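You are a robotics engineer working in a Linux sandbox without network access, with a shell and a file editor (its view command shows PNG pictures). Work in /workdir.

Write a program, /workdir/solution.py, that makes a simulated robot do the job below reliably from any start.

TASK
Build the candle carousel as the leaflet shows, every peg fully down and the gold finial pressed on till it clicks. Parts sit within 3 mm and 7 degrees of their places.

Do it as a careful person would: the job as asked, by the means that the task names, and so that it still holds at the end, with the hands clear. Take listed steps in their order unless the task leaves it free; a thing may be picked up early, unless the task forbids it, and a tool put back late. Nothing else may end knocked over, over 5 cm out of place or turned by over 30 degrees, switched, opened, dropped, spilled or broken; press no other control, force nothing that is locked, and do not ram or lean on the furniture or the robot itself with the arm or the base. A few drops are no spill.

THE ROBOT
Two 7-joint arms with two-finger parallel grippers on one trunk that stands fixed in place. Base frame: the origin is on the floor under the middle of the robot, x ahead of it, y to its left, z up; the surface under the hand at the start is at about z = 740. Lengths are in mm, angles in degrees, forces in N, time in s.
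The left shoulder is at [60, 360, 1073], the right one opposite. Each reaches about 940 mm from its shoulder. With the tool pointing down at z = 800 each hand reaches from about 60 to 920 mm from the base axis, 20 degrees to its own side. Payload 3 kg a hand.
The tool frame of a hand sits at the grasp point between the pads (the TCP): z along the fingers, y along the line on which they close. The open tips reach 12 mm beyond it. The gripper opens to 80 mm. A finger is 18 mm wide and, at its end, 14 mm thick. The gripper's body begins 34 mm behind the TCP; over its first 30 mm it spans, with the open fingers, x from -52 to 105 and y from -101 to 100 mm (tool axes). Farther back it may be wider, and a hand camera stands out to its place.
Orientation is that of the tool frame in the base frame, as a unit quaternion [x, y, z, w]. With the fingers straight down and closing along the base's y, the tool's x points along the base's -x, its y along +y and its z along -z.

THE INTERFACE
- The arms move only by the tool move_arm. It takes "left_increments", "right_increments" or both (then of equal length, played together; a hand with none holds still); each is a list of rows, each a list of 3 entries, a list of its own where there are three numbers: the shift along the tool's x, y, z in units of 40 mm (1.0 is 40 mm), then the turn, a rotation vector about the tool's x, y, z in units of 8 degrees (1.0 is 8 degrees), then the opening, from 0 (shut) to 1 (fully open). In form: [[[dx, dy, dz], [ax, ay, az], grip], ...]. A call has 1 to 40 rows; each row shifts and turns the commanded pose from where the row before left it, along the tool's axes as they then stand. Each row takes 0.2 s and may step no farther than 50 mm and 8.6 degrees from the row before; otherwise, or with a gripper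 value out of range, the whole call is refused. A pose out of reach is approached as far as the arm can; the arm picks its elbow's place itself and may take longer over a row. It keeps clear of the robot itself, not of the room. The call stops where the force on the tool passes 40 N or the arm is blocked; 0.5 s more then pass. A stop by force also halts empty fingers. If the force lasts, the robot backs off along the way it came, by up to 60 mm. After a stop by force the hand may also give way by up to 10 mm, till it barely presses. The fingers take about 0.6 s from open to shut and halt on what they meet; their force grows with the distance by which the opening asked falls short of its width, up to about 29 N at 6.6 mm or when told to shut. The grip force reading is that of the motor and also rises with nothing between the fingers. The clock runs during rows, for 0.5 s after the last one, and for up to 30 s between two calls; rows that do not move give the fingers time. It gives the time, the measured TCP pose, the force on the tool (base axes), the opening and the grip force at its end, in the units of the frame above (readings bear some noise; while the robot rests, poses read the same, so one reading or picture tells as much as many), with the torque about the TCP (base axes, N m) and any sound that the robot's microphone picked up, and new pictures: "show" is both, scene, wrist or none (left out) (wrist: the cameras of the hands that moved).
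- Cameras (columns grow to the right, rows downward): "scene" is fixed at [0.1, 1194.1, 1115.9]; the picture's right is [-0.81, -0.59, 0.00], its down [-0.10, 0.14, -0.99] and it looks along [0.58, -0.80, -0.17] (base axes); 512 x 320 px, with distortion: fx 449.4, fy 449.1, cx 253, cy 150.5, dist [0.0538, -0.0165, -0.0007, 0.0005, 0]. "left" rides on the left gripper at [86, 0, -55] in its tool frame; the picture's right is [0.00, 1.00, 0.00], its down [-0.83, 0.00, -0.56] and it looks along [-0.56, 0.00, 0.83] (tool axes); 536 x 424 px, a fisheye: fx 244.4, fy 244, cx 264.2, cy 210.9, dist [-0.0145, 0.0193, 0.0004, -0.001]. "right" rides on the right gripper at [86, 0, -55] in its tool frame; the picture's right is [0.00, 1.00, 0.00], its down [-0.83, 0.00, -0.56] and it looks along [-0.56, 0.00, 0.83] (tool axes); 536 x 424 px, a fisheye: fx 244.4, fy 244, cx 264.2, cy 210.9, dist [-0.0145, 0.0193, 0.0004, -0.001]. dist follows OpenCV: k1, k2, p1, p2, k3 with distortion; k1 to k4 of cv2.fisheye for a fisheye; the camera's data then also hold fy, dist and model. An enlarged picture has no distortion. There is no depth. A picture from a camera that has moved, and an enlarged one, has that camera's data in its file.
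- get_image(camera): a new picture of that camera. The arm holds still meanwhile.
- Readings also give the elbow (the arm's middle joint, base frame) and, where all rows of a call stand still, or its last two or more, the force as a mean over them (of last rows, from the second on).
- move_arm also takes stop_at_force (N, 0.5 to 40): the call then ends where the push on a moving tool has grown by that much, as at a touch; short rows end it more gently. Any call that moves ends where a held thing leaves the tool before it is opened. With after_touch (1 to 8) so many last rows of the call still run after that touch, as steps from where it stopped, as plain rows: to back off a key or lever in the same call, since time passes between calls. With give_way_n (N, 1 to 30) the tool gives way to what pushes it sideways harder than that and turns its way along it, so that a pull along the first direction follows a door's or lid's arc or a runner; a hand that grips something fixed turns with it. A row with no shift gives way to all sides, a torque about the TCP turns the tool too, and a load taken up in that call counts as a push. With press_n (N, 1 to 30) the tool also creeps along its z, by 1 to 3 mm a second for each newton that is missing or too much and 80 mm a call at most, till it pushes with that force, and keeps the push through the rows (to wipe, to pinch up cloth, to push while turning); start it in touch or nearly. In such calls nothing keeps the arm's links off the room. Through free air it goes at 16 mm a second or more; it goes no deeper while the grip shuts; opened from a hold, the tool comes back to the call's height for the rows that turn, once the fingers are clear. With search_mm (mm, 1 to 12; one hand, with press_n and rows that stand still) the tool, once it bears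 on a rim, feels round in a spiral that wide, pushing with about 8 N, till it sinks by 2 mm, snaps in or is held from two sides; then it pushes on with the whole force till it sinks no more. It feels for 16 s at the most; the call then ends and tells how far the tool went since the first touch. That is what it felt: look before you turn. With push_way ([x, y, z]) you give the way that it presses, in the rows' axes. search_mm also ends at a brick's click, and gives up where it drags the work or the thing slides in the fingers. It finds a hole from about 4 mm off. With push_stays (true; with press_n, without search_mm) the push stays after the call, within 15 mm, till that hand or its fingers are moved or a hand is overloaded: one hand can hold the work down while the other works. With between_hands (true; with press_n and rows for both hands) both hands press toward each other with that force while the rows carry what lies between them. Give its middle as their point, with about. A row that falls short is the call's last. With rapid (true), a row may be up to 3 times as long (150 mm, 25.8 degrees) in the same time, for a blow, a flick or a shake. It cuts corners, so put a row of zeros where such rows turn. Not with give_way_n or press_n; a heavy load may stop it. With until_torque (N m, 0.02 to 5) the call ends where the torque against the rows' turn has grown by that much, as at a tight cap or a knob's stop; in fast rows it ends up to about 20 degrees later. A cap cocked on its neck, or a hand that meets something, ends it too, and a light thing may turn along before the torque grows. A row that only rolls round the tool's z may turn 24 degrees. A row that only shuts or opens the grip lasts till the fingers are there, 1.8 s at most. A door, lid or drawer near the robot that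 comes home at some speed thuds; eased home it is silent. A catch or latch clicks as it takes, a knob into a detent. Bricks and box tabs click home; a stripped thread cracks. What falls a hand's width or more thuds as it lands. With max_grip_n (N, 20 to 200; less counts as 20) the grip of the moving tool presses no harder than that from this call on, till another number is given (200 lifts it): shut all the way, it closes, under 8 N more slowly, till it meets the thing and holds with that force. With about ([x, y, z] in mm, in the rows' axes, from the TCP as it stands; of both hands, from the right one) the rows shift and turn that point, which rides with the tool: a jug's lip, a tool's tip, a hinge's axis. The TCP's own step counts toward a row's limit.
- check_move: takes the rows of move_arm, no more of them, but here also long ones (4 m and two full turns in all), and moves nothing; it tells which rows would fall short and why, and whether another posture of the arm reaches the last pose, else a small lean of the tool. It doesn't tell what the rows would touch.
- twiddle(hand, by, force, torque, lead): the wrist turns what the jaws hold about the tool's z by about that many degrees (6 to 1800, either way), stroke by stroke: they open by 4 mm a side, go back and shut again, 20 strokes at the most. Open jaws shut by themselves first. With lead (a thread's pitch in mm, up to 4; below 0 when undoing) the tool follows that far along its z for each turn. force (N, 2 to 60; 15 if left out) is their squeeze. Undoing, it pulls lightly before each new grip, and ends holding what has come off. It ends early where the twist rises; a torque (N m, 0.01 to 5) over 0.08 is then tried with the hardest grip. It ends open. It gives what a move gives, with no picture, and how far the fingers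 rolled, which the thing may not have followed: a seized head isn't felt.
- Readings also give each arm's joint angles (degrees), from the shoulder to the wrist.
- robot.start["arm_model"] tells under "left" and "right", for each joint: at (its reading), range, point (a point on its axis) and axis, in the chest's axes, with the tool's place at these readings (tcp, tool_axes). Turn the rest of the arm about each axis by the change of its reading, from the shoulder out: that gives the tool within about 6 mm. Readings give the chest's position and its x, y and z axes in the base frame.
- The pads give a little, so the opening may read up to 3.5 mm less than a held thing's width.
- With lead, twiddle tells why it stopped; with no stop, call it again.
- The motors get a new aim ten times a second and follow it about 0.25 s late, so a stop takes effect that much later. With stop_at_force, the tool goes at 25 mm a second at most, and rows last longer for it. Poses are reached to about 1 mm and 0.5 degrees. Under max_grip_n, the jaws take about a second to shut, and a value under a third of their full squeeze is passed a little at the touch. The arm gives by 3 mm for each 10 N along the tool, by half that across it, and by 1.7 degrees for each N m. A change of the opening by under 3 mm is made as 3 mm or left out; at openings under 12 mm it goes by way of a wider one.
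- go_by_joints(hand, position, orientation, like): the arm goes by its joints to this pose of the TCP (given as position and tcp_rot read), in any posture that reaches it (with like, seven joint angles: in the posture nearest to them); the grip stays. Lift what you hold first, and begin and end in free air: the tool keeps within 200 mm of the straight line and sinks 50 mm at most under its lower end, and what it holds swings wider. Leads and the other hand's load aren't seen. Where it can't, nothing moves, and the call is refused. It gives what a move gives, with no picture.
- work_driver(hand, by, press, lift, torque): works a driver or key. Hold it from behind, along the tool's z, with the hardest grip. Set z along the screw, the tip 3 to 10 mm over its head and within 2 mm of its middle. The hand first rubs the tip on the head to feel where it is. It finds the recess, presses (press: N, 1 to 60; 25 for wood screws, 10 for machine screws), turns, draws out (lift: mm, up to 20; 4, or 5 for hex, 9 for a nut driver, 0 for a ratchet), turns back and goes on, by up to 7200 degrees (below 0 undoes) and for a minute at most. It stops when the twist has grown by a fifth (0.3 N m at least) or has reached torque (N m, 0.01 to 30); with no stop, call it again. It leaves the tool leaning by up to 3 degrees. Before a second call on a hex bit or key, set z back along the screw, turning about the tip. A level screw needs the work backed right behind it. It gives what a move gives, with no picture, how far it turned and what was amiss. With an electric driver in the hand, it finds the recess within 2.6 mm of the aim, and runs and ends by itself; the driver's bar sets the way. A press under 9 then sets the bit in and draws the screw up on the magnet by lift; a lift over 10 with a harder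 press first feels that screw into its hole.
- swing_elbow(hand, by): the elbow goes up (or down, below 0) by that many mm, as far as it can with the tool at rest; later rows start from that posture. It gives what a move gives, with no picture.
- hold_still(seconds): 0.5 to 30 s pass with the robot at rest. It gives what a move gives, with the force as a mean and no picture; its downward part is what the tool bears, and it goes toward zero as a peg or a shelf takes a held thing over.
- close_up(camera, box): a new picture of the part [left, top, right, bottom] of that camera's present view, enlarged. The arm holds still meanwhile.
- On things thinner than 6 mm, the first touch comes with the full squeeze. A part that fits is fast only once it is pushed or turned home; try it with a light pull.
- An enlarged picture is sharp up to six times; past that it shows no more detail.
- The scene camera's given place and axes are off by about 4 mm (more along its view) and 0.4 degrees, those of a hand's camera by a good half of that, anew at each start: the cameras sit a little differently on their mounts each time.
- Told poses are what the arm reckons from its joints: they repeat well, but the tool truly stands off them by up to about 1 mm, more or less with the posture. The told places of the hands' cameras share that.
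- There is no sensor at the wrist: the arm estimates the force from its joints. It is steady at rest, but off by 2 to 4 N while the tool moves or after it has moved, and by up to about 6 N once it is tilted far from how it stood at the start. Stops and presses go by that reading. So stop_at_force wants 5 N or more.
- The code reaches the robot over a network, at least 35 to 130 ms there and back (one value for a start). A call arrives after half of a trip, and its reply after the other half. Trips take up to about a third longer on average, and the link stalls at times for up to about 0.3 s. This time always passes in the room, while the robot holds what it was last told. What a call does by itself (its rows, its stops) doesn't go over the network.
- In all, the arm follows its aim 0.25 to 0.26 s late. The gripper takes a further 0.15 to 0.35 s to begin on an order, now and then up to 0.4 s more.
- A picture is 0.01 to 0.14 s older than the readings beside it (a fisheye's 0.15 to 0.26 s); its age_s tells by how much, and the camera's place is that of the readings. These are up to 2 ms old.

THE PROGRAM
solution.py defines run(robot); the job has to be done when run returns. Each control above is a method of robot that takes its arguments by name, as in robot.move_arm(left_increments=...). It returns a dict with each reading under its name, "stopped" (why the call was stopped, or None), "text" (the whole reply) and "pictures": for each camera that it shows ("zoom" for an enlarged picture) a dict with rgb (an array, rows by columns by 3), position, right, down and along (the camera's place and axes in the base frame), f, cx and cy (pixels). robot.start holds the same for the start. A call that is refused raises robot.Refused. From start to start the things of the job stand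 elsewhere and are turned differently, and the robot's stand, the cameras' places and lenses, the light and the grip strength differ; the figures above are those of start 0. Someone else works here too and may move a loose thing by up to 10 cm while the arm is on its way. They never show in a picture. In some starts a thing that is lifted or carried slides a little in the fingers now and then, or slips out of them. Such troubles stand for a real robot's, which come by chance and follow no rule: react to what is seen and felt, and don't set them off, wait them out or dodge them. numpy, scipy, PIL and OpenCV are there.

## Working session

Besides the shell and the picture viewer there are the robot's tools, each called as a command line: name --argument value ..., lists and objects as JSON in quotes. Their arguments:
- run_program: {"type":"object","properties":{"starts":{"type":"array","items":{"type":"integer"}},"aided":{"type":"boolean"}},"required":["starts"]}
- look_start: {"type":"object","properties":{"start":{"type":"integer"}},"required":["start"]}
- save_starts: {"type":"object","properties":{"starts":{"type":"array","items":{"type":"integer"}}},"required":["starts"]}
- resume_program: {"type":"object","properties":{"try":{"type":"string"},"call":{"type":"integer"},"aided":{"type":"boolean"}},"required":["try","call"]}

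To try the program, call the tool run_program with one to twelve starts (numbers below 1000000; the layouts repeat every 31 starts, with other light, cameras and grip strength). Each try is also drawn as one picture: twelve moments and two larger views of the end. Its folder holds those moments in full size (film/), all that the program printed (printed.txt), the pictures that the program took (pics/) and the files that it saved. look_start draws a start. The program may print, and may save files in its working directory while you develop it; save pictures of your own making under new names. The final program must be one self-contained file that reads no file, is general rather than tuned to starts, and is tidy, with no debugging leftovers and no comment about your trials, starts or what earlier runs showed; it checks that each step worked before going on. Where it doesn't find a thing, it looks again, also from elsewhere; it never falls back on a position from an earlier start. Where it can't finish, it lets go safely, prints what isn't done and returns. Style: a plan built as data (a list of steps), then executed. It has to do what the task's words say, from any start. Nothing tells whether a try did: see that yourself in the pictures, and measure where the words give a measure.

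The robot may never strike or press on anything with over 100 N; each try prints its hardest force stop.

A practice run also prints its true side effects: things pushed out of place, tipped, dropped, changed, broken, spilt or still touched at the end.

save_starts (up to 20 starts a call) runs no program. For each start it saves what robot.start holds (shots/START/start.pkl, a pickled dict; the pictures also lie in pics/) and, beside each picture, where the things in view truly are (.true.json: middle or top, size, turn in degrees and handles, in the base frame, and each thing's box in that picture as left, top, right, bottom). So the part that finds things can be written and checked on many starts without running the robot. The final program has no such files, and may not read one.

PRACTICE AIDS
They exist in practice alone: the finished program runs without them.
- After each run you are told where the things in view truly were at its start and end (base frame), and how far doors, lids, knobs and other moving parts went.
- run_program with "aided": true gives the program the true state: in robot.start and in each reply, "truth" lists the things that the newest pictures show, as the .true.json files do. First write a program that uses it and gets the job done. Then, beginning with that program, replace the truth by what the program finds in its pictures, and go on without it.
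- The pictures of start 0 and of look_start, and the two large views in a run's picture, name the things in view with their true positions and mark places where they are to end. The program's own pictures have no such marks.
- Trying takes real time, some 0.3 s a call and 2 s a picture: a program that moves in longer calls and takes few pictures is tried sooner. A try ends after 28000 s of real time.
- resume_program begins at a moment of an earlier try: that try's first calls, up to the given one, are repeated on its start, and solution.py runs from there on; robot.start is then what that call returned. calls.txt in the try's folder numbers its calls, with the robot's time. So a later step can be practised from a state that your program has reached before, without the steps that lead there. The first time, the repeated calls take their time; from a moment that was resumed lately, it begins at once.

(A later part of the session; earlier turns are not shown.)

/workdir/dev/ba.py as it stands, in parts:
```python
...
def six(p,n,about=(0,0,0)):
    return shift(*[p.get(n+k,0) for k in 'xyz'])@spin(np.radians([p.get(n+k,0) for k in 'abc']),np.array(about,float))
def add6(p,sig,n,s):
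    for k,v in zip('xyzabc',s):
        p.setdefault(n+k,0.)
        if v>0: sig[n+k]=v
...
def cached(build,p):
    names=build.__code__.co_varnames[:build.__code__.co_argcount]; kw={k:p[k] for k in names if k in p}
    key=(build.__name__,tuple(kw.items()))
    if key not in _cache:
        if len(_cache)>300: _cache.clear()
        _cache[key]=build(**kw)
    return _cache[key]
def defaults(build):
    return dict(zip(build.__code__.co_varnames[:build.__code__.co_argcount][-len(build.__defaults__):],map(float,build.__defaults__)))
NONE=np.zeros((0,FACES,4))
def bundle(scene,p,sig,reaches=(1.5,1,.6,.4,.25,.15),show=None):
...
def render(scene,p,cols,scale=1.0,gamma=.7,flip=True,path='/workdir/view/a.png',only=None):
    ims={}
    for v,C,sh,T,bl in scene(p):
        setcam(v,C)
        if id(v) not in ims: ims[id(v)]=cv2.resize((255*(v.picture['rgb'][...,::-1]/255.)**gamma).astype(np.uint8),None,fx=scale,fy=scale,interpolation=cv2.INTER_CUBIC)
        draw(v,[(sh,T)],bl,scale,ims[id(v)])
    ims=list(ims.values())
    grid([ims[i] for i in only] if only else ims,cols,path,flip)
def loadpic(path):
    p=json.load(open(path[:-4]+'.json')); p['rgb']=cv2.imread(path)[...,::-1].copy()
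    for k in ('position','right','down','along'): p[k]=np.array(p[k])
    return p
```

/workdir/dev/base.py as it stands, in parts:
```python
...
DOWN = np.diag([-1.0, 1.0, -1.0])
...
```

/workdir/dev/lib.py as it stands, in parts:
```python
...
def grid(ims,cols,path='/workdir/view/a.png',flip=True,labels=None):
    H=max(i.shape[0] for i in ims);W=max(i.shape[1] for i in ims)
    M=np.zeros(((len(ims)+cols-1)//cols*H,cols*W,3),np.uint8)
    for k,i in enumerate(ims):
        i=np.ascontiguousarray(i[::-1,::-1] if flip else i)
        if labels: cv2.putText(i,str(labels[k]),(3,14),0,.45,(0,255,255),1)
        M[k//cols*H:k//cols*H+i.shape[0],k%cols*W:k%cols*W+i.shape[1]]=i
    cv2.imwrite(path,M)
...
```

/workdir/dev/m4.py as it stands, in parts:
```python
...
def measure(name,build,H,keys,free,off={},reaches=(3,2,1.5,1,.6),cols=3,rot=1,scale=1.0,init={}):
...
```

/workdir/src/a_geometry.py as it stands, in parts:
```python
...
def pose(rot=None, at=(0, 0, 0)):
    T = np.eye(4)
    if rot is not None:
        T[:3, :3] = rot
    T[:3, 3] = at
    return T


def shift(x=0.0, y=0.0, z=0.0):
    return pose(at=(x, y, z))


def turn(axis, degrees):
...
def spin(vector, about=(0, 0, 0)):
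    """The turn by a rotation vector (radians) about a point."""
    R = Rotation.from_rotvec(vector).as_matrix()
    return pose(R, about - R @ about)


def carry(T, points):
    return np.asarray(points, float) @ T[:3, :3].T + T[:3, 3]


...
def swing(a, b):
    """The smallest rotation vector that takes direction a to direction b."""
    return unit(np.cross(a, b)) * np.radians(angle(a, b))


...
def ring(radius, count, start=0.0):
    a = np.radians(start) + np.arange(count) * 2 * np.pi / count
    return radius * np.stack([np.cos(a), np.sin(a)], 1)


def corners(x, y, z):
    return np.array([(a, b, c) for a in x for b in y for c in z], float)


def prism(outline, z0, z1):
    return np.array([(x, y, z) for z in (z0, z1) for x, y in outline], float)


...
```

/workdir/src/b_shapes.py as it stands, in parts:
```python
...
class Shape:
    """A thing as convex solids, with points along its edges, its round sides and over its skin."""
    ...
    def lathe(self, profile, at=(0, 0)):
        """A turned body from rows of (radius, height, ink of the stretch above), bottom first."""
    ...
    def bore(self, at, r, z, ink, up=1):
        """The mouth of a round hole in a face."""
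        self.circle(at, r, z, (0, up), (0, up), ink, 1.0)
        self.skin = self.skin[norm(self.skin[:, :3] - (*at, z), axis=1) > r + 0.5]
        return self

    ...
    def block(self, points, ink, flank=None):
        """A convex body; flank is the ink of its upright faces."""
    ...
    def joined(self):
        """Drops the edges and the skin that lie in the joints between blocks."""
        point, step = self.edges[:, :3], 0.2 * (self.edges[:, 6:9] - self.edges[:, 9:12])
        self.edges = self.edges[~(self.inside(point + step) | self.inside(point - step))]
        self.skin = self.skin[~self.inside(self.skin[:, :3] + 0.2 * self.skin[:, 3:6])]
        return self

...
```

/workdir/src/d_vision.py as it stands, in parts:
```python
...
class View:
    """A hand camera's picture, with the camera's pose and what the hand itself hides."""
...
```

View /workdir/view/a.png

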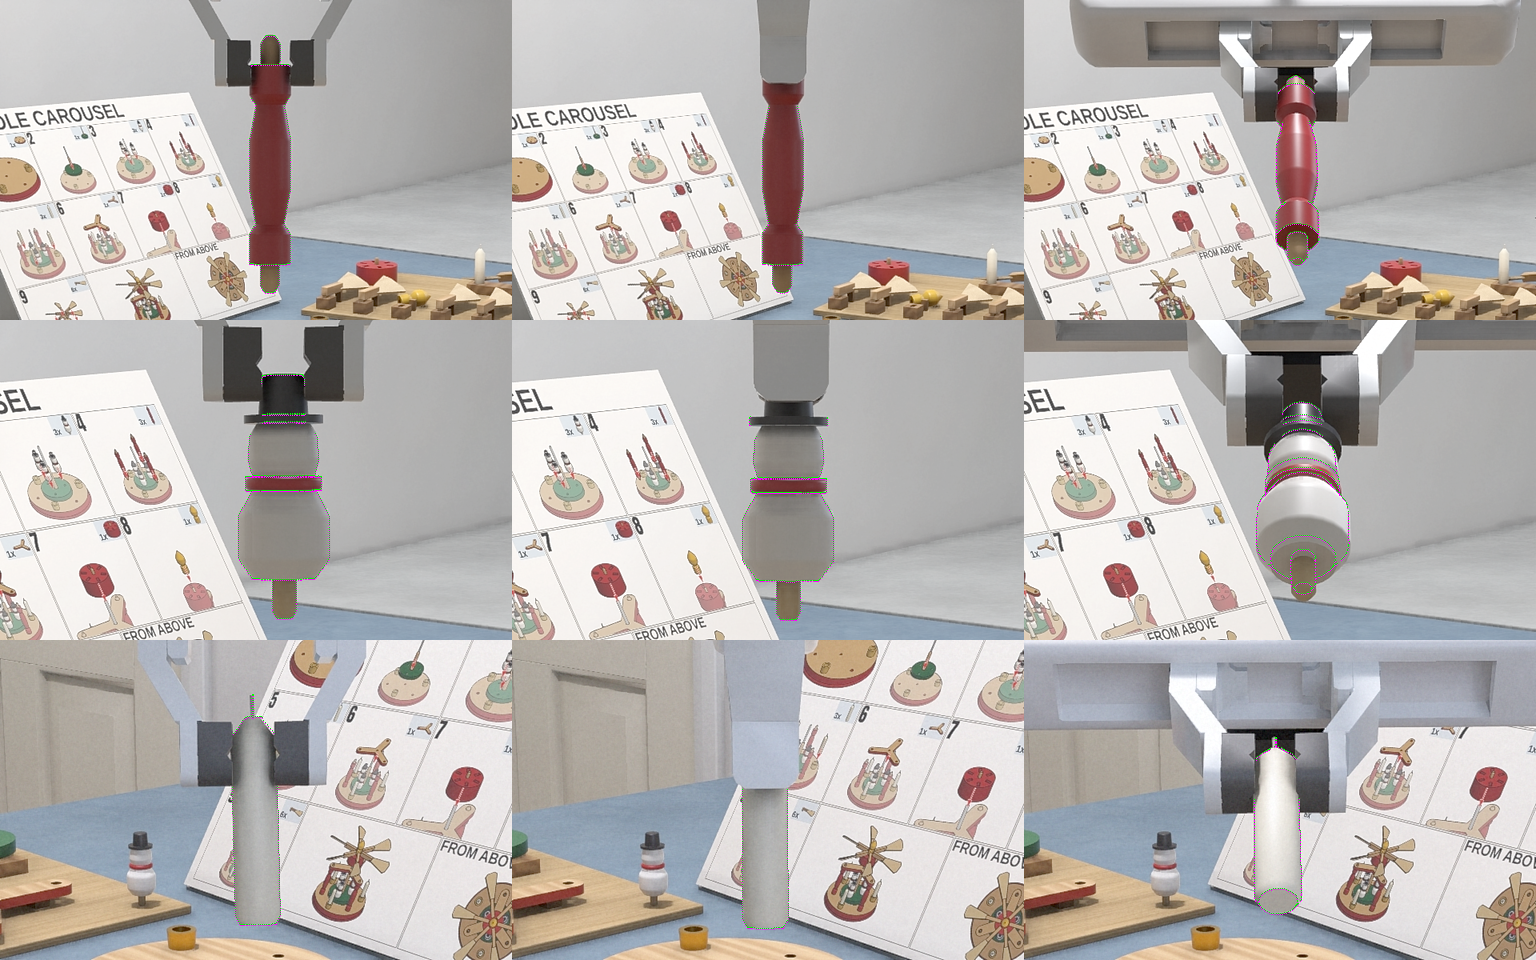

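```bash
cd /workdir; cat > dev/m3.py <<'E'
exec(open('dev/lib.py').read());exec(open('dev/ba.py').read())
o=pickle.load(open(f'runs/008_start3/parts.pkl','rb')); t=pickle.load(open(f'runs/009_start3/parts.pkl','rb'))
ims=[o['vane',k][0]['rgb'][...,::-1] for k in (0,1,2)]+[o['finial',k][0]['rgb'][...,::-1] for k in (0,1,2)]
grid(ims,3,flip=False); a=cv2.imread('view/a.png')
ims=[cv2.imread('runs/005_start0/pics/0%d_zoom.png'%k) for k in (27,29,33)]
grid(ims,3); b=cv2.imread('view/a.png'); grid([a,b],1,flip=False)
E
python3 dev/m3.py
```

```text
(no output)
```

View /workdir/view/a.png

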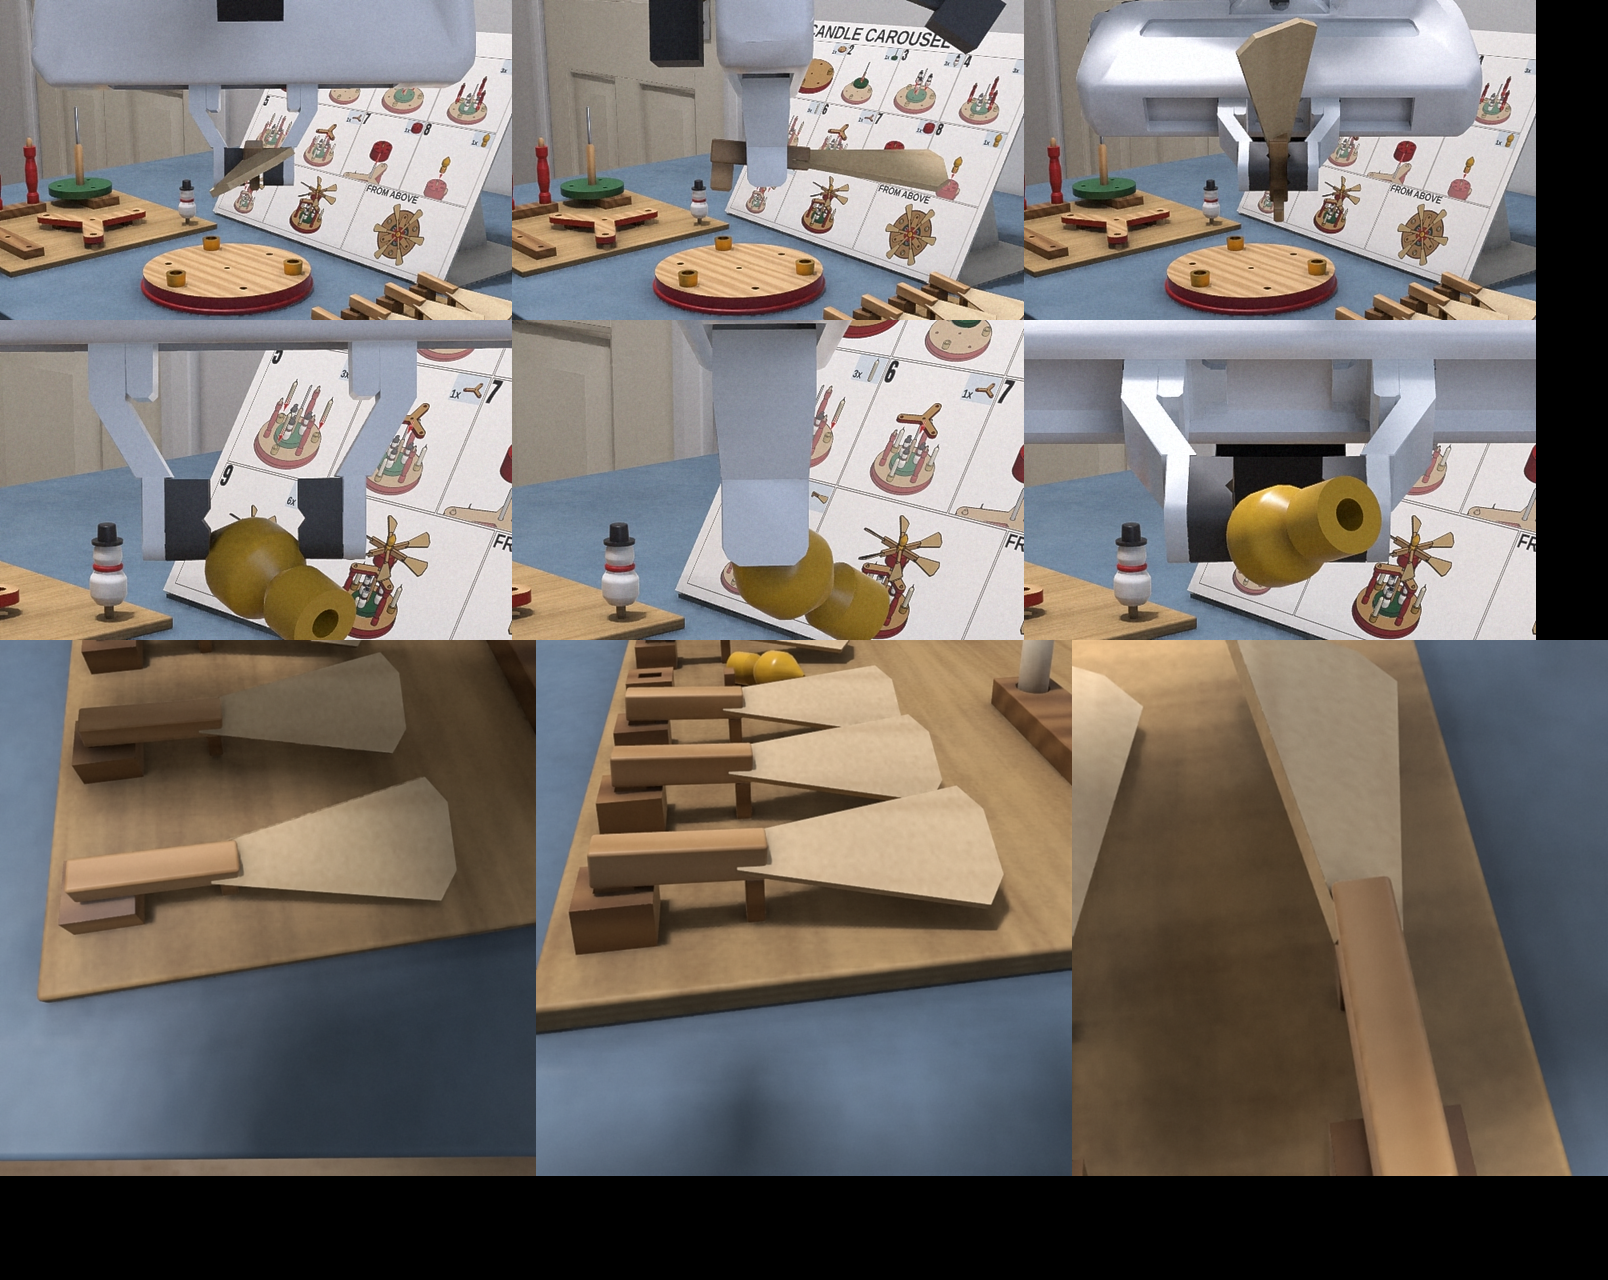

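```bash
cd /workdir; cat > dev/m5.py <<'E'
import sys; sys.argv=sys.argv[:1]
exec(open('dev/m4.py').read())
def vane(bx=41,bw=3.8,bh=10,tw=2.25,tl=5,td=12,x0=33,w0=6,x1=98,w1=19,x2=105,w2=10,th=1.2,sl=30,zc=5):
    s=Shape(1).block(corners((-5,bx),(-bw,bw),(0,bh)),WOOD).block(corners((-tl,tl),(-tw,tw),(-td,0.01)),WOOD)
    o=[(x,w*k) for x,w in ((x0,w0),(x1,w1),(x2,w2)) for k in (1,-1)]
    return s.block(carry(shift(0,0,zc)@turn('x',sl),prism(o,-th,th)),PALE).joined()
def finial(r0=7.5,z1=10,r2=4.5,z2=14,r3=10.3,z3=20,z4=25,r5=5,z5=33,r6=.5,L=38,r25=8,z25=16.5):
    return Shape(.6).lathe([(r0,0,GOLD),(r0,z1,GOLD),(r2,z2,GOLD),(r25,z25,GOLD),(r3,z3,GOLD),(r3,z4,GOLD),(r5,z5,GOLD),(r6,L,GOLD)]).bore((0,0),3,0,GOLD,-1)
if __name__=='__main__':
  V={k:View(loadpic('runs/005_start0/pics/%03d_zoom.png'%k),MOUNT,80) for k in (20,22,24,27,29,33)}
  VP=[shift(x,y,763)@turn('z',-82)@turn('y',3)@shift(-50,0,-2) for x,y in ((609,-180),(658,-173),(708,-166),(807,-152),(857,-145))]
  p={**defaults(vane),**defaults(hub)}; sig={}
  add6(p,sig,'m',(2.5,2.5,2.5,.25,.25,.25))
  for i in range(5): add6(p,sig,'v%d'%i,(.5,.5,.5,.5,.5,.5))
  add6(p,sig,'h',(.5,.5,.2,.1,.1,1))
  for k in V: add6(p,sig,'k%d'%k,(.3,.3,.3,.05,.05,.05))
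  def scene(p):
    M=shift(p['mx'],p['my'],p['mz'])@MOUNT@spin(np.radians([p['ma'],p['mb'],p['mc']]),np.zeros(3)); it=[]
    C={k:V[k].tool@six(p,'k%d'%k)@M for k in V}
    it.append((V[20],C[20],cached(hub,p),shift(878,-264,748)@six(p,'h')@turn('z',133),NONE))
    for k,ids in ((22,(2,3)),(27,(0,1)),(29,(0,1,2)),(33,(0,))):
        for i in ids: it.append((V[k],C[k],cached(vane,p),VP[i]@six(p,'v%d'%i,(50,0,0)),NONE))
    return it
  p=bundle(scene,p,sig,(3,3,2,2,1.5,1),show=lambda k:k[0]=='m')
  fr=list(defaults(vane))+['R','h','rp','L','rt','zt','s0','s1','sw']
  sig.update({k:1 for k in fr})
  p=bundle(scene,p,sig,(1.5,1,1,.6,.6,.4,.3),show=lambda k:k[0]=='m' or k in fr or k[:2]=='v0')
  pickle.dump(p,open('dev/p0.pkl','wb'))
  render(scene,p,3)
E
python3 dev/m5.py
```

```text
mx=-0.99(0.45) my=0.48(0.49) mz=2.06(0.32) ma=-0.03(0.13) mb=0.05(0.13) mc=-0.10(0.14)
res [[0.12 0.4  0.37 0.27 0.26 0.37 0.24 0.24 0.45]
 [0.75 0.3  0.41 0.44 0.4  0.35 0.47 0.51 0.26]]
mx=-0.99(0.36) my=0.60(0.37) mz=3.04(0.51) ma=0.00(0.09) mb=0.07(0.10) mc=-0.04(0.11) v0x=0.04(0.22) v0y=-0.16(0.22) v0z=0.38(0.26) v0a=0.20(0.24) v0b=-0.02(0.14) v0c=0.00(0.11) bx=40.54(0.13) bw=4.42(0.03) bh=9.99(0.06) tw=3.10(0.50) tl=4.74(0.24) td=11.51(0.34) x0=32.98(0.77) w0=5.75(0.16) x1=98.46(0.27) w1=18.44(0.07) x2=104.82(0.26) w2=10.12(0.17) th=1.09(0.07) sl=30.10(0.29) zc=4.51(0.09) R=27.82(0.11) h=23.92(0.21) rp=3.02(0.05) L=33.05(0.29) rt=2.07(0.20) zt=1.78(0.38) s0=13.81(0.07) s1=24.00(0.10) sw=2.61(0.03)
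res [[0.02 0.16 0.08 0.18 0.09 0.09 0.1  0.13 0.13]
 [0.96 0.5  0.65 0.57 0.51 0.63 0.6  0.56 0.5 ]]
```

View /workdir/view/a.png

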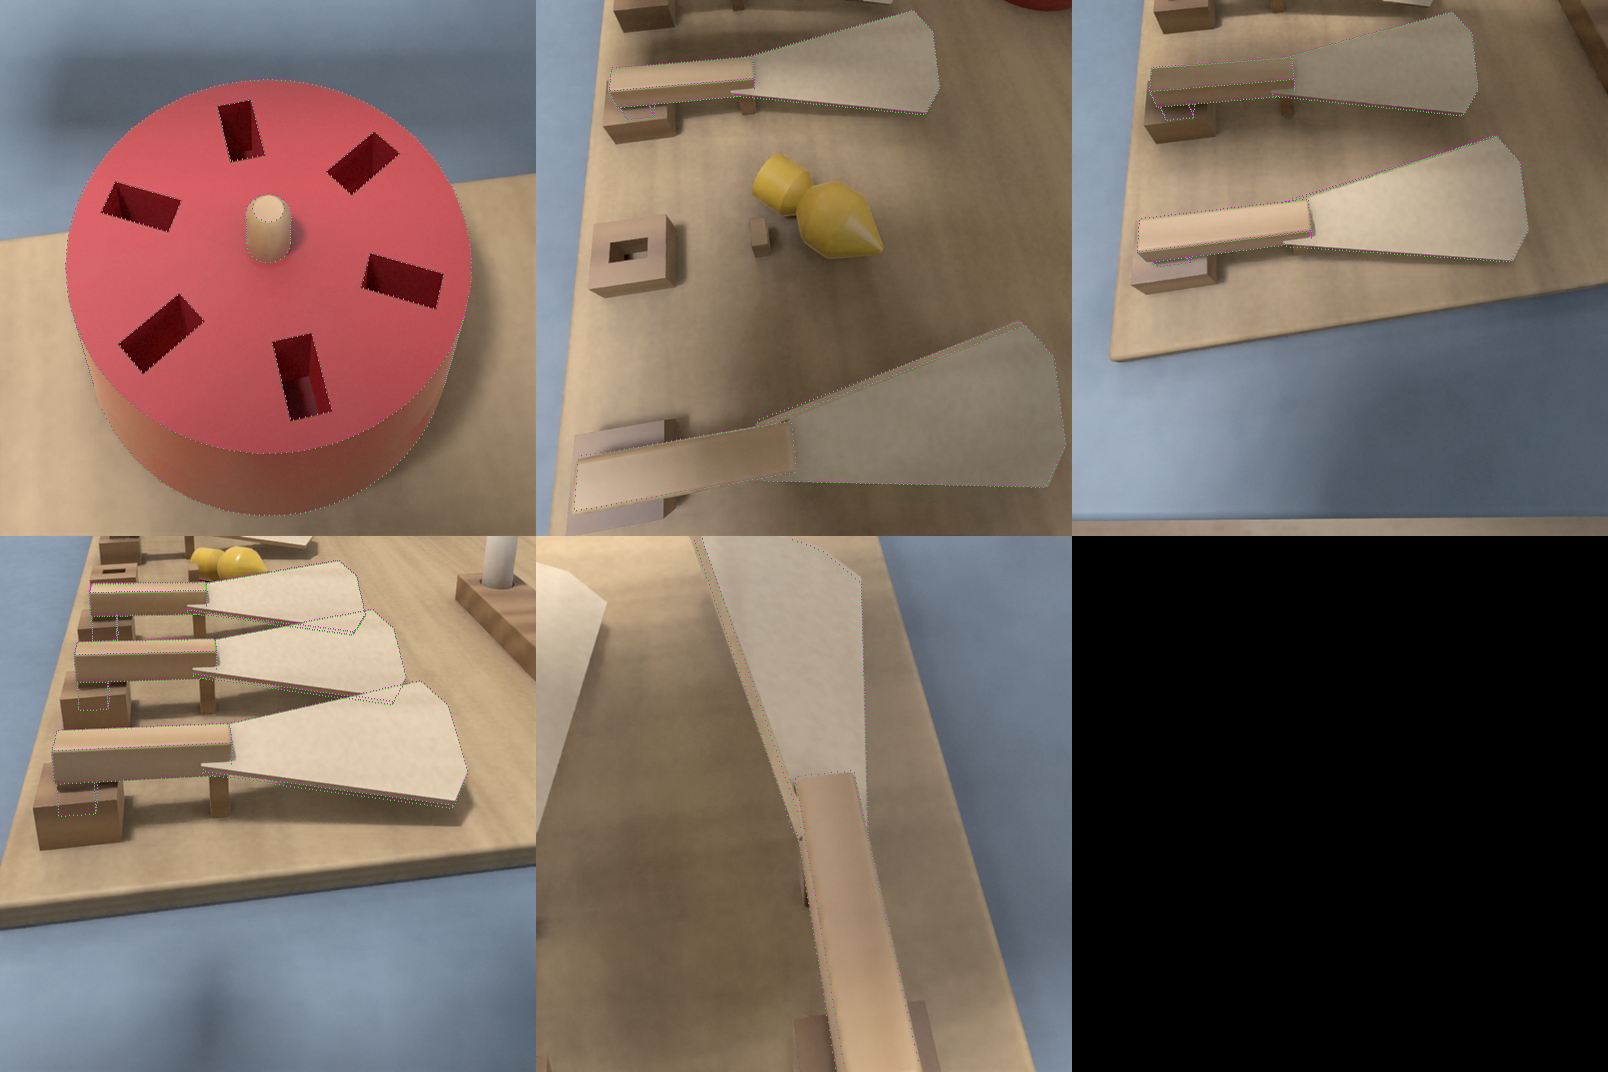

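```bash
cd /workdir; cat >> dev/ba.py <<'E'
def back(v,C,px,z,flip=True):
    u=np.array(px,float)
    if flip: u=v.size-1-u
    d=C[:3,:3]@np.array([(u[0]-v.picture['cx'])/v.f,(u[1]-v.picture['cy'])/v.f,1])
    return C[:3,3]+d*(z-C[2,3])/d[2]
def along(a,b): return pose(Rotation.from_rotvec(swing(UP,np.array(b)-a)).as_matrix(),a)
def mountof(p,n='m'): return shift(p[n+'x'],p[n+'y'],p[n+'z'])@MOUNT@spin(np.radians([p[n+'a'],p[n+'b'],p[n+'c']]),np.zeros(3))
E
cat > dev/m6.py <<'E'
__name__='x'
exec(open('dev/m5.py').read())
p0=pickle.load(open('dev/p0.pkl','rb')); M=mountof(p0)
V={k:View(loadpic('runs/005_start0/pics/%03d_zoom.png'%k),MOUNT,80) for k in (22,29)}
C={k:V[k].tool@six(p0,'k%d'%k)@M for k in V}
a=back(V[22],C[22],(766-536,174),755.5); b=back(V[22],C[22],(884-536,250),760); print(a,b,norm(a-b))
F=along(a,b); p=defaults(finial); p['L']=norm(a-b); sig={}; add6(p,sig,'f',(1,1,1,3,3,.01))
def scene(p): return [(V[k],C[k],cached(finial,p),F@six(p,'f',(0,0,18)),NONE) for k in V]
p=bundle(scene,p,sig,(1.5,1)); sig.update({k:1.5 for k in defaults(finial)})
p=bundle(scene,p,sig,(1.5,1,1,.6,.6,.4,.3,.2)); print(carry(F@six(p,'f',(0,0,18)),[(0,0,0),(0,0,p['L'])]))
render(scene,p,2,scale=2.5); im=cv2.imread('view/a.png'); ims=[im[330:730,480:930],im[0:200,1340+400:1340+750]]
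p=measure('vane',vane,shift(18,0,0)@shift(0,0,-4)@np.eye(4),[1],[],reaches=None,cols=1)
for H in (shift(-20,0,2)@turn('x',180),):
    p=measure('vane',vane,H,[1,2],[],{'all':(.3,3.7)},reaches=None,cols=2,init=dict(bw=4.5,w1=18.5,th=1.1,zc=4.5,bx=40.5)); ims.append(cv2.imread('view/a.png'))
grid([np.hstack([cv2.resize(i,(i.shape[1]*400//i.shape[0],400)) for i in ims[:2]]),ims[2]],1,flip=False)
E
python3 dev/m6.py
```

```text
[ 774.87 -147.69  755.5 ] [ 750.25 -182.64  760.  ] 42.98962693820788
fx=-0.01(0.12) fy=-0.12(0.22) fz=0.30(0.20) fa=-1.20(0.82) fb=0.58(0.52) fc=-0.00(0.01)
res [[0.4  0.75]
 [0.36 0.32]]
fx=0.03(0.06) fy=-0.28(0.13) fz=0.38(0.10) fa=-1.39(0.54) fb=0.82(0.26) fc=-0.00(0.01) r0=7.72(0.06) z1=10.55(0.38) r2=4.66(0.22) z2=14.78(0.21) r3=9.90(0.15) z3=20.76(0.44) z4=25.60(0.76) r5=6.28(0.70) z5=33.94(1.10) r6=0.39(0.22) L=42.24(0.16) r25=7.11(0.91) z25=16.98(0.94)
res [[0.09 0.15]
 [0.62 0.55]]
[[ 774.79 -148.2   754.82]
 [ 750.61 -182.37  760.42]]
```

View /workdir/view/a.png

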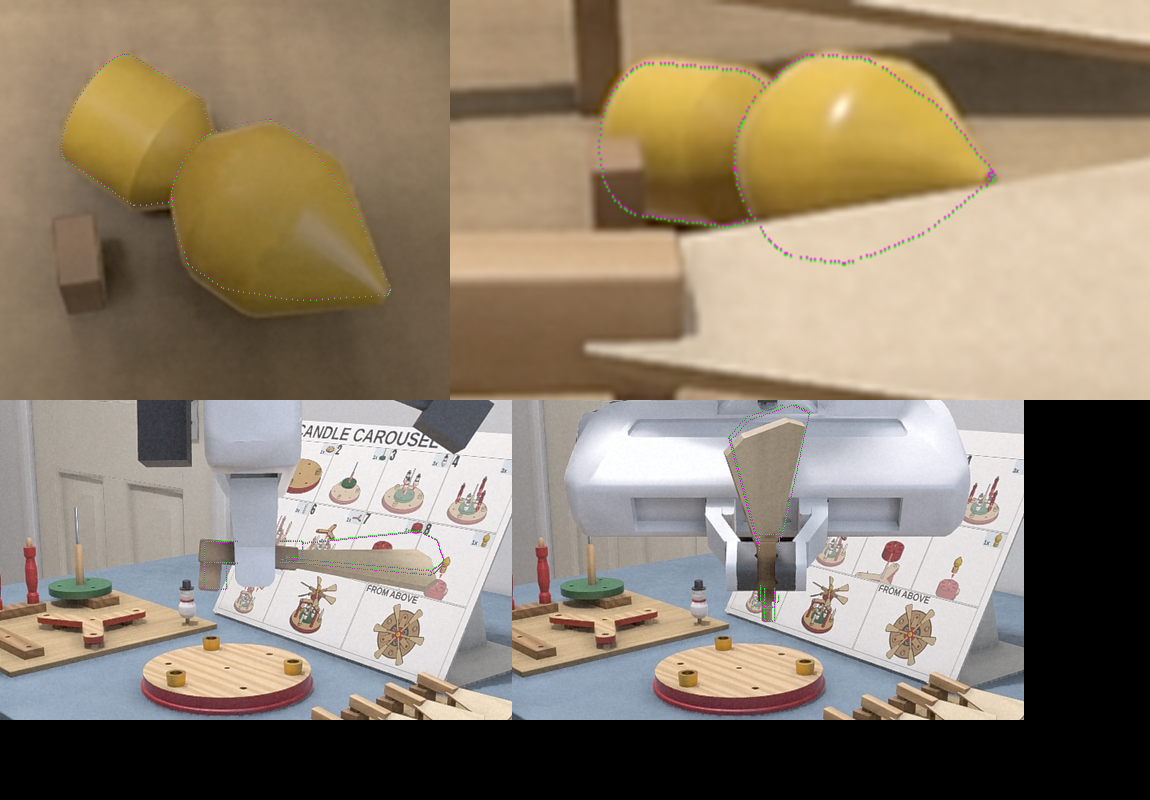

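```bash
cd /workdir; cat > dev/m6.py <<'E'
__name__='x'
exec(open('dev/m5.py').read())
def finial(r0=7.7,z1=10.5,r2=4.7,z2=14.8,r3=10,z3=21,r4=9.3,z4=29,r6=.5,L=42):
    return Shape(.6).lathe([(r0,0,GOLD),(r0,z1,GOLD),(r2,z2,GOLD),(r3,z3,GOLD),(r4,z4,GOLD),(r6,L,GOLD)]).bore((0,0),3,0,GOLD,-1)
p0=pickle.load(open('dev/p0.pkl','rb')); M=mountof(p0)
V={k:View(loadpic('runs/005_start0/pics/%03d_zoom.png'%k),MOUNT,80) for k in (22,29)}
C={k:V[k].tool@six(p0,'k%d'%k)@M for k in V}
F=along(np.array([774.79,-148.2,754.82]),[750.61,-182.37,760.42]); p=defaults(finial); sig={}; add6(p,sig,'f',(1,1,1,3,3,.01))
def scene(p): return [(V[k],C[k],cached(finial,p),F@six(p,'f',(0,0,18)),NONE) for k in V]
sig.update({k:1.5 for k in defaults(finial)})
p=bundle(scene,p,sig,(1,1,.6,.6,.4,.3,.2)); print(carry(F@six(p,'f',(0,0,18)),[(0,0,0),(0,0,p['L'])]))
render(scene,p,2,scale=2.5); im=cv2.imread('view/a.png'); ims=[im[330:730,480:930]]
H=shift(-21.5,0,2)@turn('x',180)@turn('y',4)
p=measure('vane',vane,H,[1,2],'tw tl td bh bw zc bx'.split(),{'all':(.3,3.7)},reaches=(2,1.5,1),cols=2,scale=2,init=dict(bw=4.5,w1=18.5,th=1.1,zc=4.5,bx=40.5)); im=cv2.imread('view/a.png'); ims+=[im[200:460,350:950],im[0:480,1400:1700]]
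grid(ims,3,flip=False); top=cv2.imread('view/a.png')
# turntable
def turntable(rt=2,zt=2,rp=3,z1=14,rw=7.5,z2=16,R=45,z3=28,rs=5,z4=85,z5=88,rq=2.9,rtip=2,ztip=2,L=140,rh=3.3,Rh=30):
    s=Shape(1).lathe([(rt,0,STEEL),(rp,zt,STEEL),(rp,z1,GOLD),(rw,z1,GOLD),(rw,z2,GREEN),(R,z2,GREEN),(R,z3,GREEN),(rs,z3,WOOD),(rs,z4,WOOD),(rq,z5,STEEL),(rq,L-ztip,STEEL),(rtip,L,STEEL)])
    for a in ring(Rh,3): s.bore(a,rh,z3,GREEN).bore(a,rh,z2,GREEN,-1)
    return s
o=pickle.load(open('runs/009_start3/parts.pkl','rb'))
K=[('tt',0),('tt',1),('ttside',0),('ttside',1),('ttside',2)]; W=[View(o[k][0],MOUNT,80) for k in K]
p=defaults(turntable); sig={}; add6(p,sig,'l',(1,1,1,.2,.2,.2)); add6(p,sig,'m',(2.5,2.5,2.5,.25,.25,.25)); p.update(lx=-1.5,ly=2.2)
add6(p,sig,'s',(.5,.5,.3,.5,.5,10)); add6(p,sig,'t',(1,1,1,1,1,10))
for i in range(5): add6(p,sig,'k%d'%i,(.4,.4,.4,.07,.07,.07))
def scene(p):
    it=[]
    for i,v in enumerate(W):
        T=shift(821,549,748)@six(p,'s')@turn('z',-113+90) if i<2 else pose(*o[K[i]][1][::-1])@shift(0,0,124)@DOWN@six(p,'t',(0,0,124))@turn('z',-113+90-14)
        it.append((v,v.tool@six(p,'k%d'%i)@mountof(p,'l' if i<2 else 'm'),cached(turntable,p),T,NONE))
    return it
p=bundle(scene,p,sig,(4,3,3,2,2,1.5,1),show=lambda k:k[0] in 'lmst')
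render(scene,p,3); grid([top,cv2.imread('view/a.png')],1,flip=False)
E
python3 dev/m6.py; python3 - <<'E'
import cv2
im=cv2.imread('/workdir/view/a.png'); import numpy as np
cv2.imwrite('/workdir/view/a.png',np.vstack([im[:480],im[im.shape[0]//2:]])[:,:1620])
E
```

```text
fx=-0.10(0.07) fy=-0.18(0.12) fz=-0.08(0.10) fa=0.54(0.55) fb=-0.39(0.32) fc=0.00(0.01) r0=7.72(0.06) z1=10.59(0.37) r2=4.70(0.20) z2=14.86(0.20) r3=9.94(0.18) z3=20.70(0.37) r4=9.76(0.20) z4=29.88(0.39) r6=0.43(0.23) L=42.25(0.15)
res [[0.08 0.17]
 [0.68 0.55]]
[[ 774.85 -148.15  754.82]
 [ 750.63 -182.38  759.93]]

res [[0.39 0.41]
 [0.5  0.45]]
tw=2.45(0.11) tl=5.03(0.12) td=12.32(0.27) bh=9.98(0.20) bw=4.35(0.08) zc=4.73(0.24) bx=40.32(0.30)
res [[0.1  0.17]
 [0.6  0.71]]
lx=-3.44(0.62) ly=2.26(0.69) lz=2.57(0.50) la=0.08(0.13) lb=0.01(0.16) lc=0.00(0.17) mx=-0.51(1.14) my=0.06(1.24) mz=1.73(0.98) ma=-0.02(0.22) mb=-0.01(0.22) mc=0.03(0.23) sx=-0.68(0.41) sy=-0.17(0.42) sz=0.11(0.29) sa=0.02(0.17) sb=-0.24(0.15) sc=1.84(1.32) tx=-0.04(0.78) ty=-0.01(0.94) tz=-0.14(0.89) ta=-0.20(0.24) tb=0.47(0.23) tc=-0.52(3.37)
res [[0.28 0.26 0.35 0.65 0.37]
 [0.43 0.49 0.41 0.14 0.31]]
```

View /workdir/view/a.png

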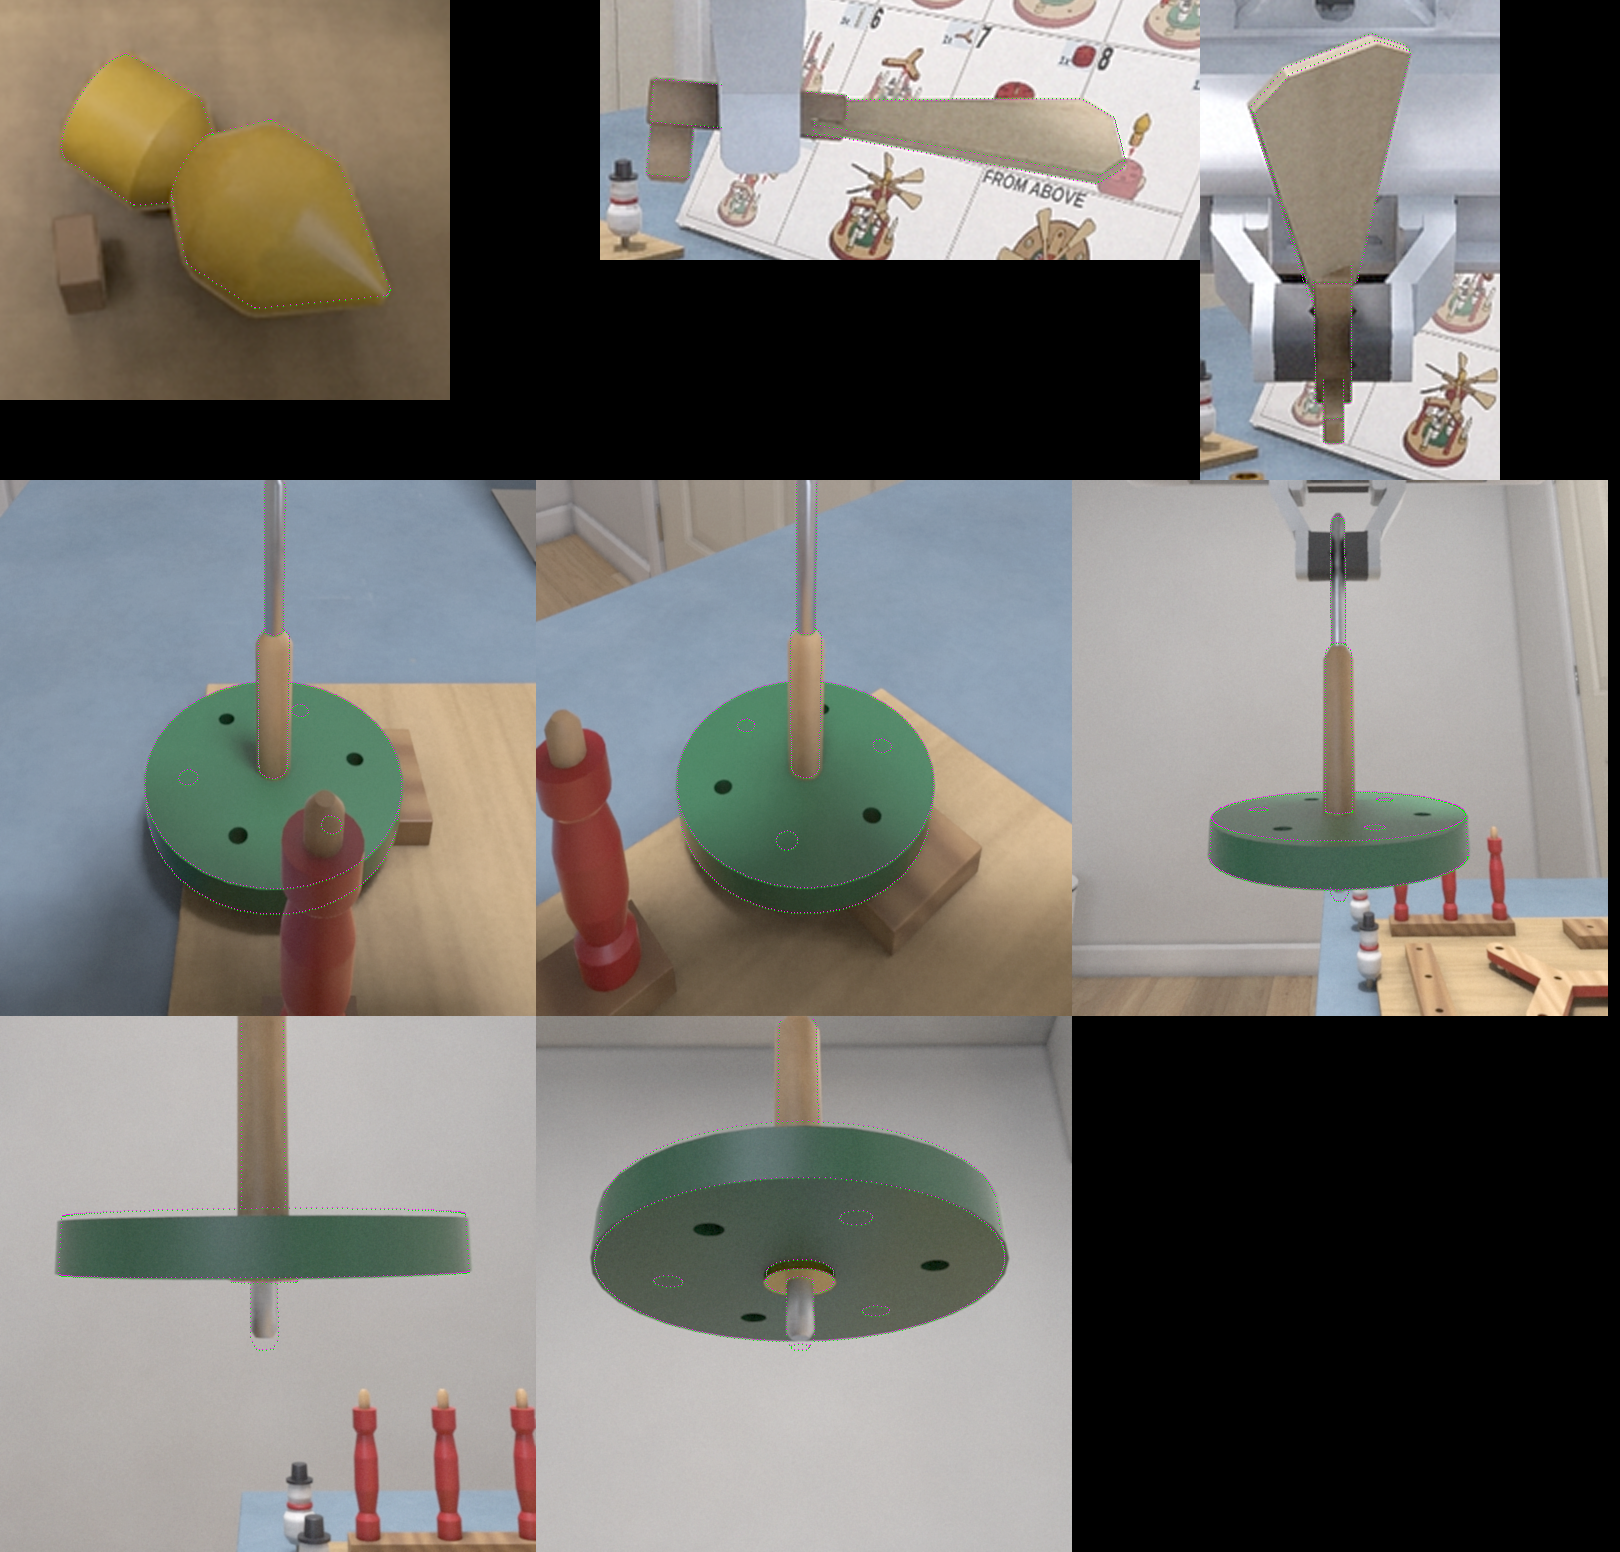

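```bash
cd /workdir; cat > dev/m7.py <<'E'
__name__='x'
exec(open('dev/m5.py').read())
def turntable(rt=2,zt=2,rp=3,z1=12,rw=7.5,z2=14,R=45,z3=25,rs=5,z4=85,z5=88,rq=2.9,rtip=2,ztip=2,L=140,rh=3.3,Rh=30):
    s=Shape(1).lathe([(rt,0,STEEL),(rp,zt,STEEL),(rp,z1,GOLD),(rw,z1,GOLD),(rw,z2,GREEN),(R,z2,GREEN),(R,z3,GREEN),(rs,z3,WOOD),(rs,z4,WOOD),(rq,z5,STEEL),(rq,L-ztip,STEEL),(rtip,L,STEEL)])
    for a in ring(Rh,3,60): s.bore(a,rh,z3,GREEN).bore(a,rh,z2,GREEN,-1)
    return s
def plinth(pR=93,ph=21,prh=4.2,pRh=68.5,prc=3.3,pRc=74,pro=10.5,pri=6.6,phc=33,pRf=95,zf=3,zg=6):
    s=Shape(1.5).lathe([(pRf,0,RED),(pRf,zf,RED),(pR,zg,RED),(pR,ph,WOOD)]).bore((0,0),prc,ph,WOOD)
    for a in ring(pRh,3): s.bore(a,prh,ph,WOOD)
    for a in ring(pRc,3,60): s.lathe([(pro,ph,GOLD),(pro,phc,GOLD)],a).bore(a,pri,phc,GOLD)
    return s
o=pickle.load(open('runs/009_start3/parts.pkl','rb'))
K=[('tt',0),('tt',1),('ttside',0),('ttside',1),('ttside',2)]+[('plinth',k) for k in range(5)]; W=[View(o[k][0],MOUNT,80) for k in K]
p={**defaults(turntable),**defaults(plinth)}; sig={}; add6(p,sig,'l',(1,1,1,.2,.2,.2)); add6(p,sig,'m',(2.5,2.5,2.5,.25,.25,.25)); p.update(lx=-1.5,ly=2.2,tz=1,mz=1.5)
add6(p,sig,'s',(.5,.5,.3,.5,.5,10)); add6(p,sig,'t',(1,1,1,1,1,10)); add6(p,sig,'P',(.5,.5,.1,.03,.03,1))
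for i in range(10): add6(p,sig,'k%d'%i,(.4,.4,.4,.07,.07,.07))
def scene(p):
    it=[]
    for i,v in enumerate(W):
        T=shift(821,549,748)@six(p,'s')@turn('z',-113+90) if i<2 else pose(*o[K[i]][1][::-1])@shift(0,0,124)@DOWN@six(p,'t',(0,0,124))@turn('z',-113+90-14) if i<5 else shift(764,139,740)@six(p,'P')@turn('z',5)
        it.append((v,v.tool@six(p,'k%d'%i)@mountof(p,'m' if 1<i<5 else 'l'),cached(turntable if i<5 else plinth,p),T,NONE))
    return it
p=bundle(scene,p,sig,(2,1.5,1),show=lambda k:k[0] in 'lmst')
sig.update({k:1 for k in {**defaults(turntable),**defaults(plinth)} if k not in ('L','phc')})
p=bundle(scene,p,sig,(1.5,1,1,.6,.6,.4,.4,.3),show=lambda k:k[0]!='k')
render(scene,p,3,only=[0,3,4,5,6,7])
pickle.dump(p,open('dev/p3.pkl','wb'))
E
python3 dev/m7.py
```

```text
lx=-1.90(0.32) ly=2.19(0.46) lz=0.56(0.24) la=0.15(0.07) lb=0.07(0.14) lc=0.05(0.12) mx=0.05(1.12) my=-0.01(1.23) mz=4.74(0.96) ma=0.06(0.22) mb=-0.03(0.22) mc=0.03(0.23) sx=-0.31(0.35) sy=0.15(0.33) sz=0.23(0.27) sa=0.46(0.13) sb=-0.96(0.15) sc=0.23(0.58) tx=-0.05(0.78) ty=-0.01(0.94) tz=0.61(0.87) ta=-0.19(0.23) tb=-0.03(0.23) tc=-0.40(0.79)
res [[0.32 0.38 0.23 0.19 0.19 0.37 0.34 0.3  0.43 0.3 ]
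 [0.46 0.42 0.6  0.54 0.54 0.53 0.56 0.58 0.52 0.58]]
lx=-1.81(0.30) ly=2.36(0.38) lz=1.24(0.54) la=0.18(0.05) lb=0.04(0.12) lc=0.09(0.10) mx=0.83(1.08) my=0.20(1.17) mz=2.03(0.98) ma=0.08(0.21) mb=-0.08(0.18) mc=0.02(0.22) sx=-0.88(0.35) sy=-0.01(0.32) sz=0.31(0.27) sa=-0.00(0.08) sb=-0.01(0.08) sc=0.25(0.24) tx=0.04(0.77) ty=-0.05(0.94) tz=0.39(0.78) ta=-0.20(0.22) tb=-0.06(0.21) tc=-0.39(0.31) Px=-0.15(0.21) Py=0.15(0.21) Pz=-0.02(0.10) Pa=-0.00(0.03) Pb=0.00(0.03) Pc=0.43(0.15) rt=2.02(0.27) zt=1.89(0.70) rp=2.92(0.10) z1=12.17(0.13) rw=7.88(0.12) z2=14.14(0.12) R=45.86(0.10) z3=24.98(0.12) rs=5.85(0.03) z4=85.00(0.98) z5=87.96(0.69) rq=2.91(0.03) rtip=1.40(0.55) ztip=2.41(0.66) rh=2.96(0.05) Rh=30.01(0.10) pR=92.98(0.27) ph=20.14(0.10) prh=3.45(0.09) pRh=68.66(0.23) prc=2.48(0.13) pRc=74.69(0.22) pro=10.52(0.05) pri=6.55(0.06) pRf=95.02(0.31) zf=3.33(0.72) zg=6.11(0.98)
res [[0.08 0.07 0.05 0.02 0.06 0.11 0.13 0.15 0.15 0.12]
 [0.78 0.82 0.82 0.92 0.83 0.74 0.78 0.73 0.69 0.8 ]]
```

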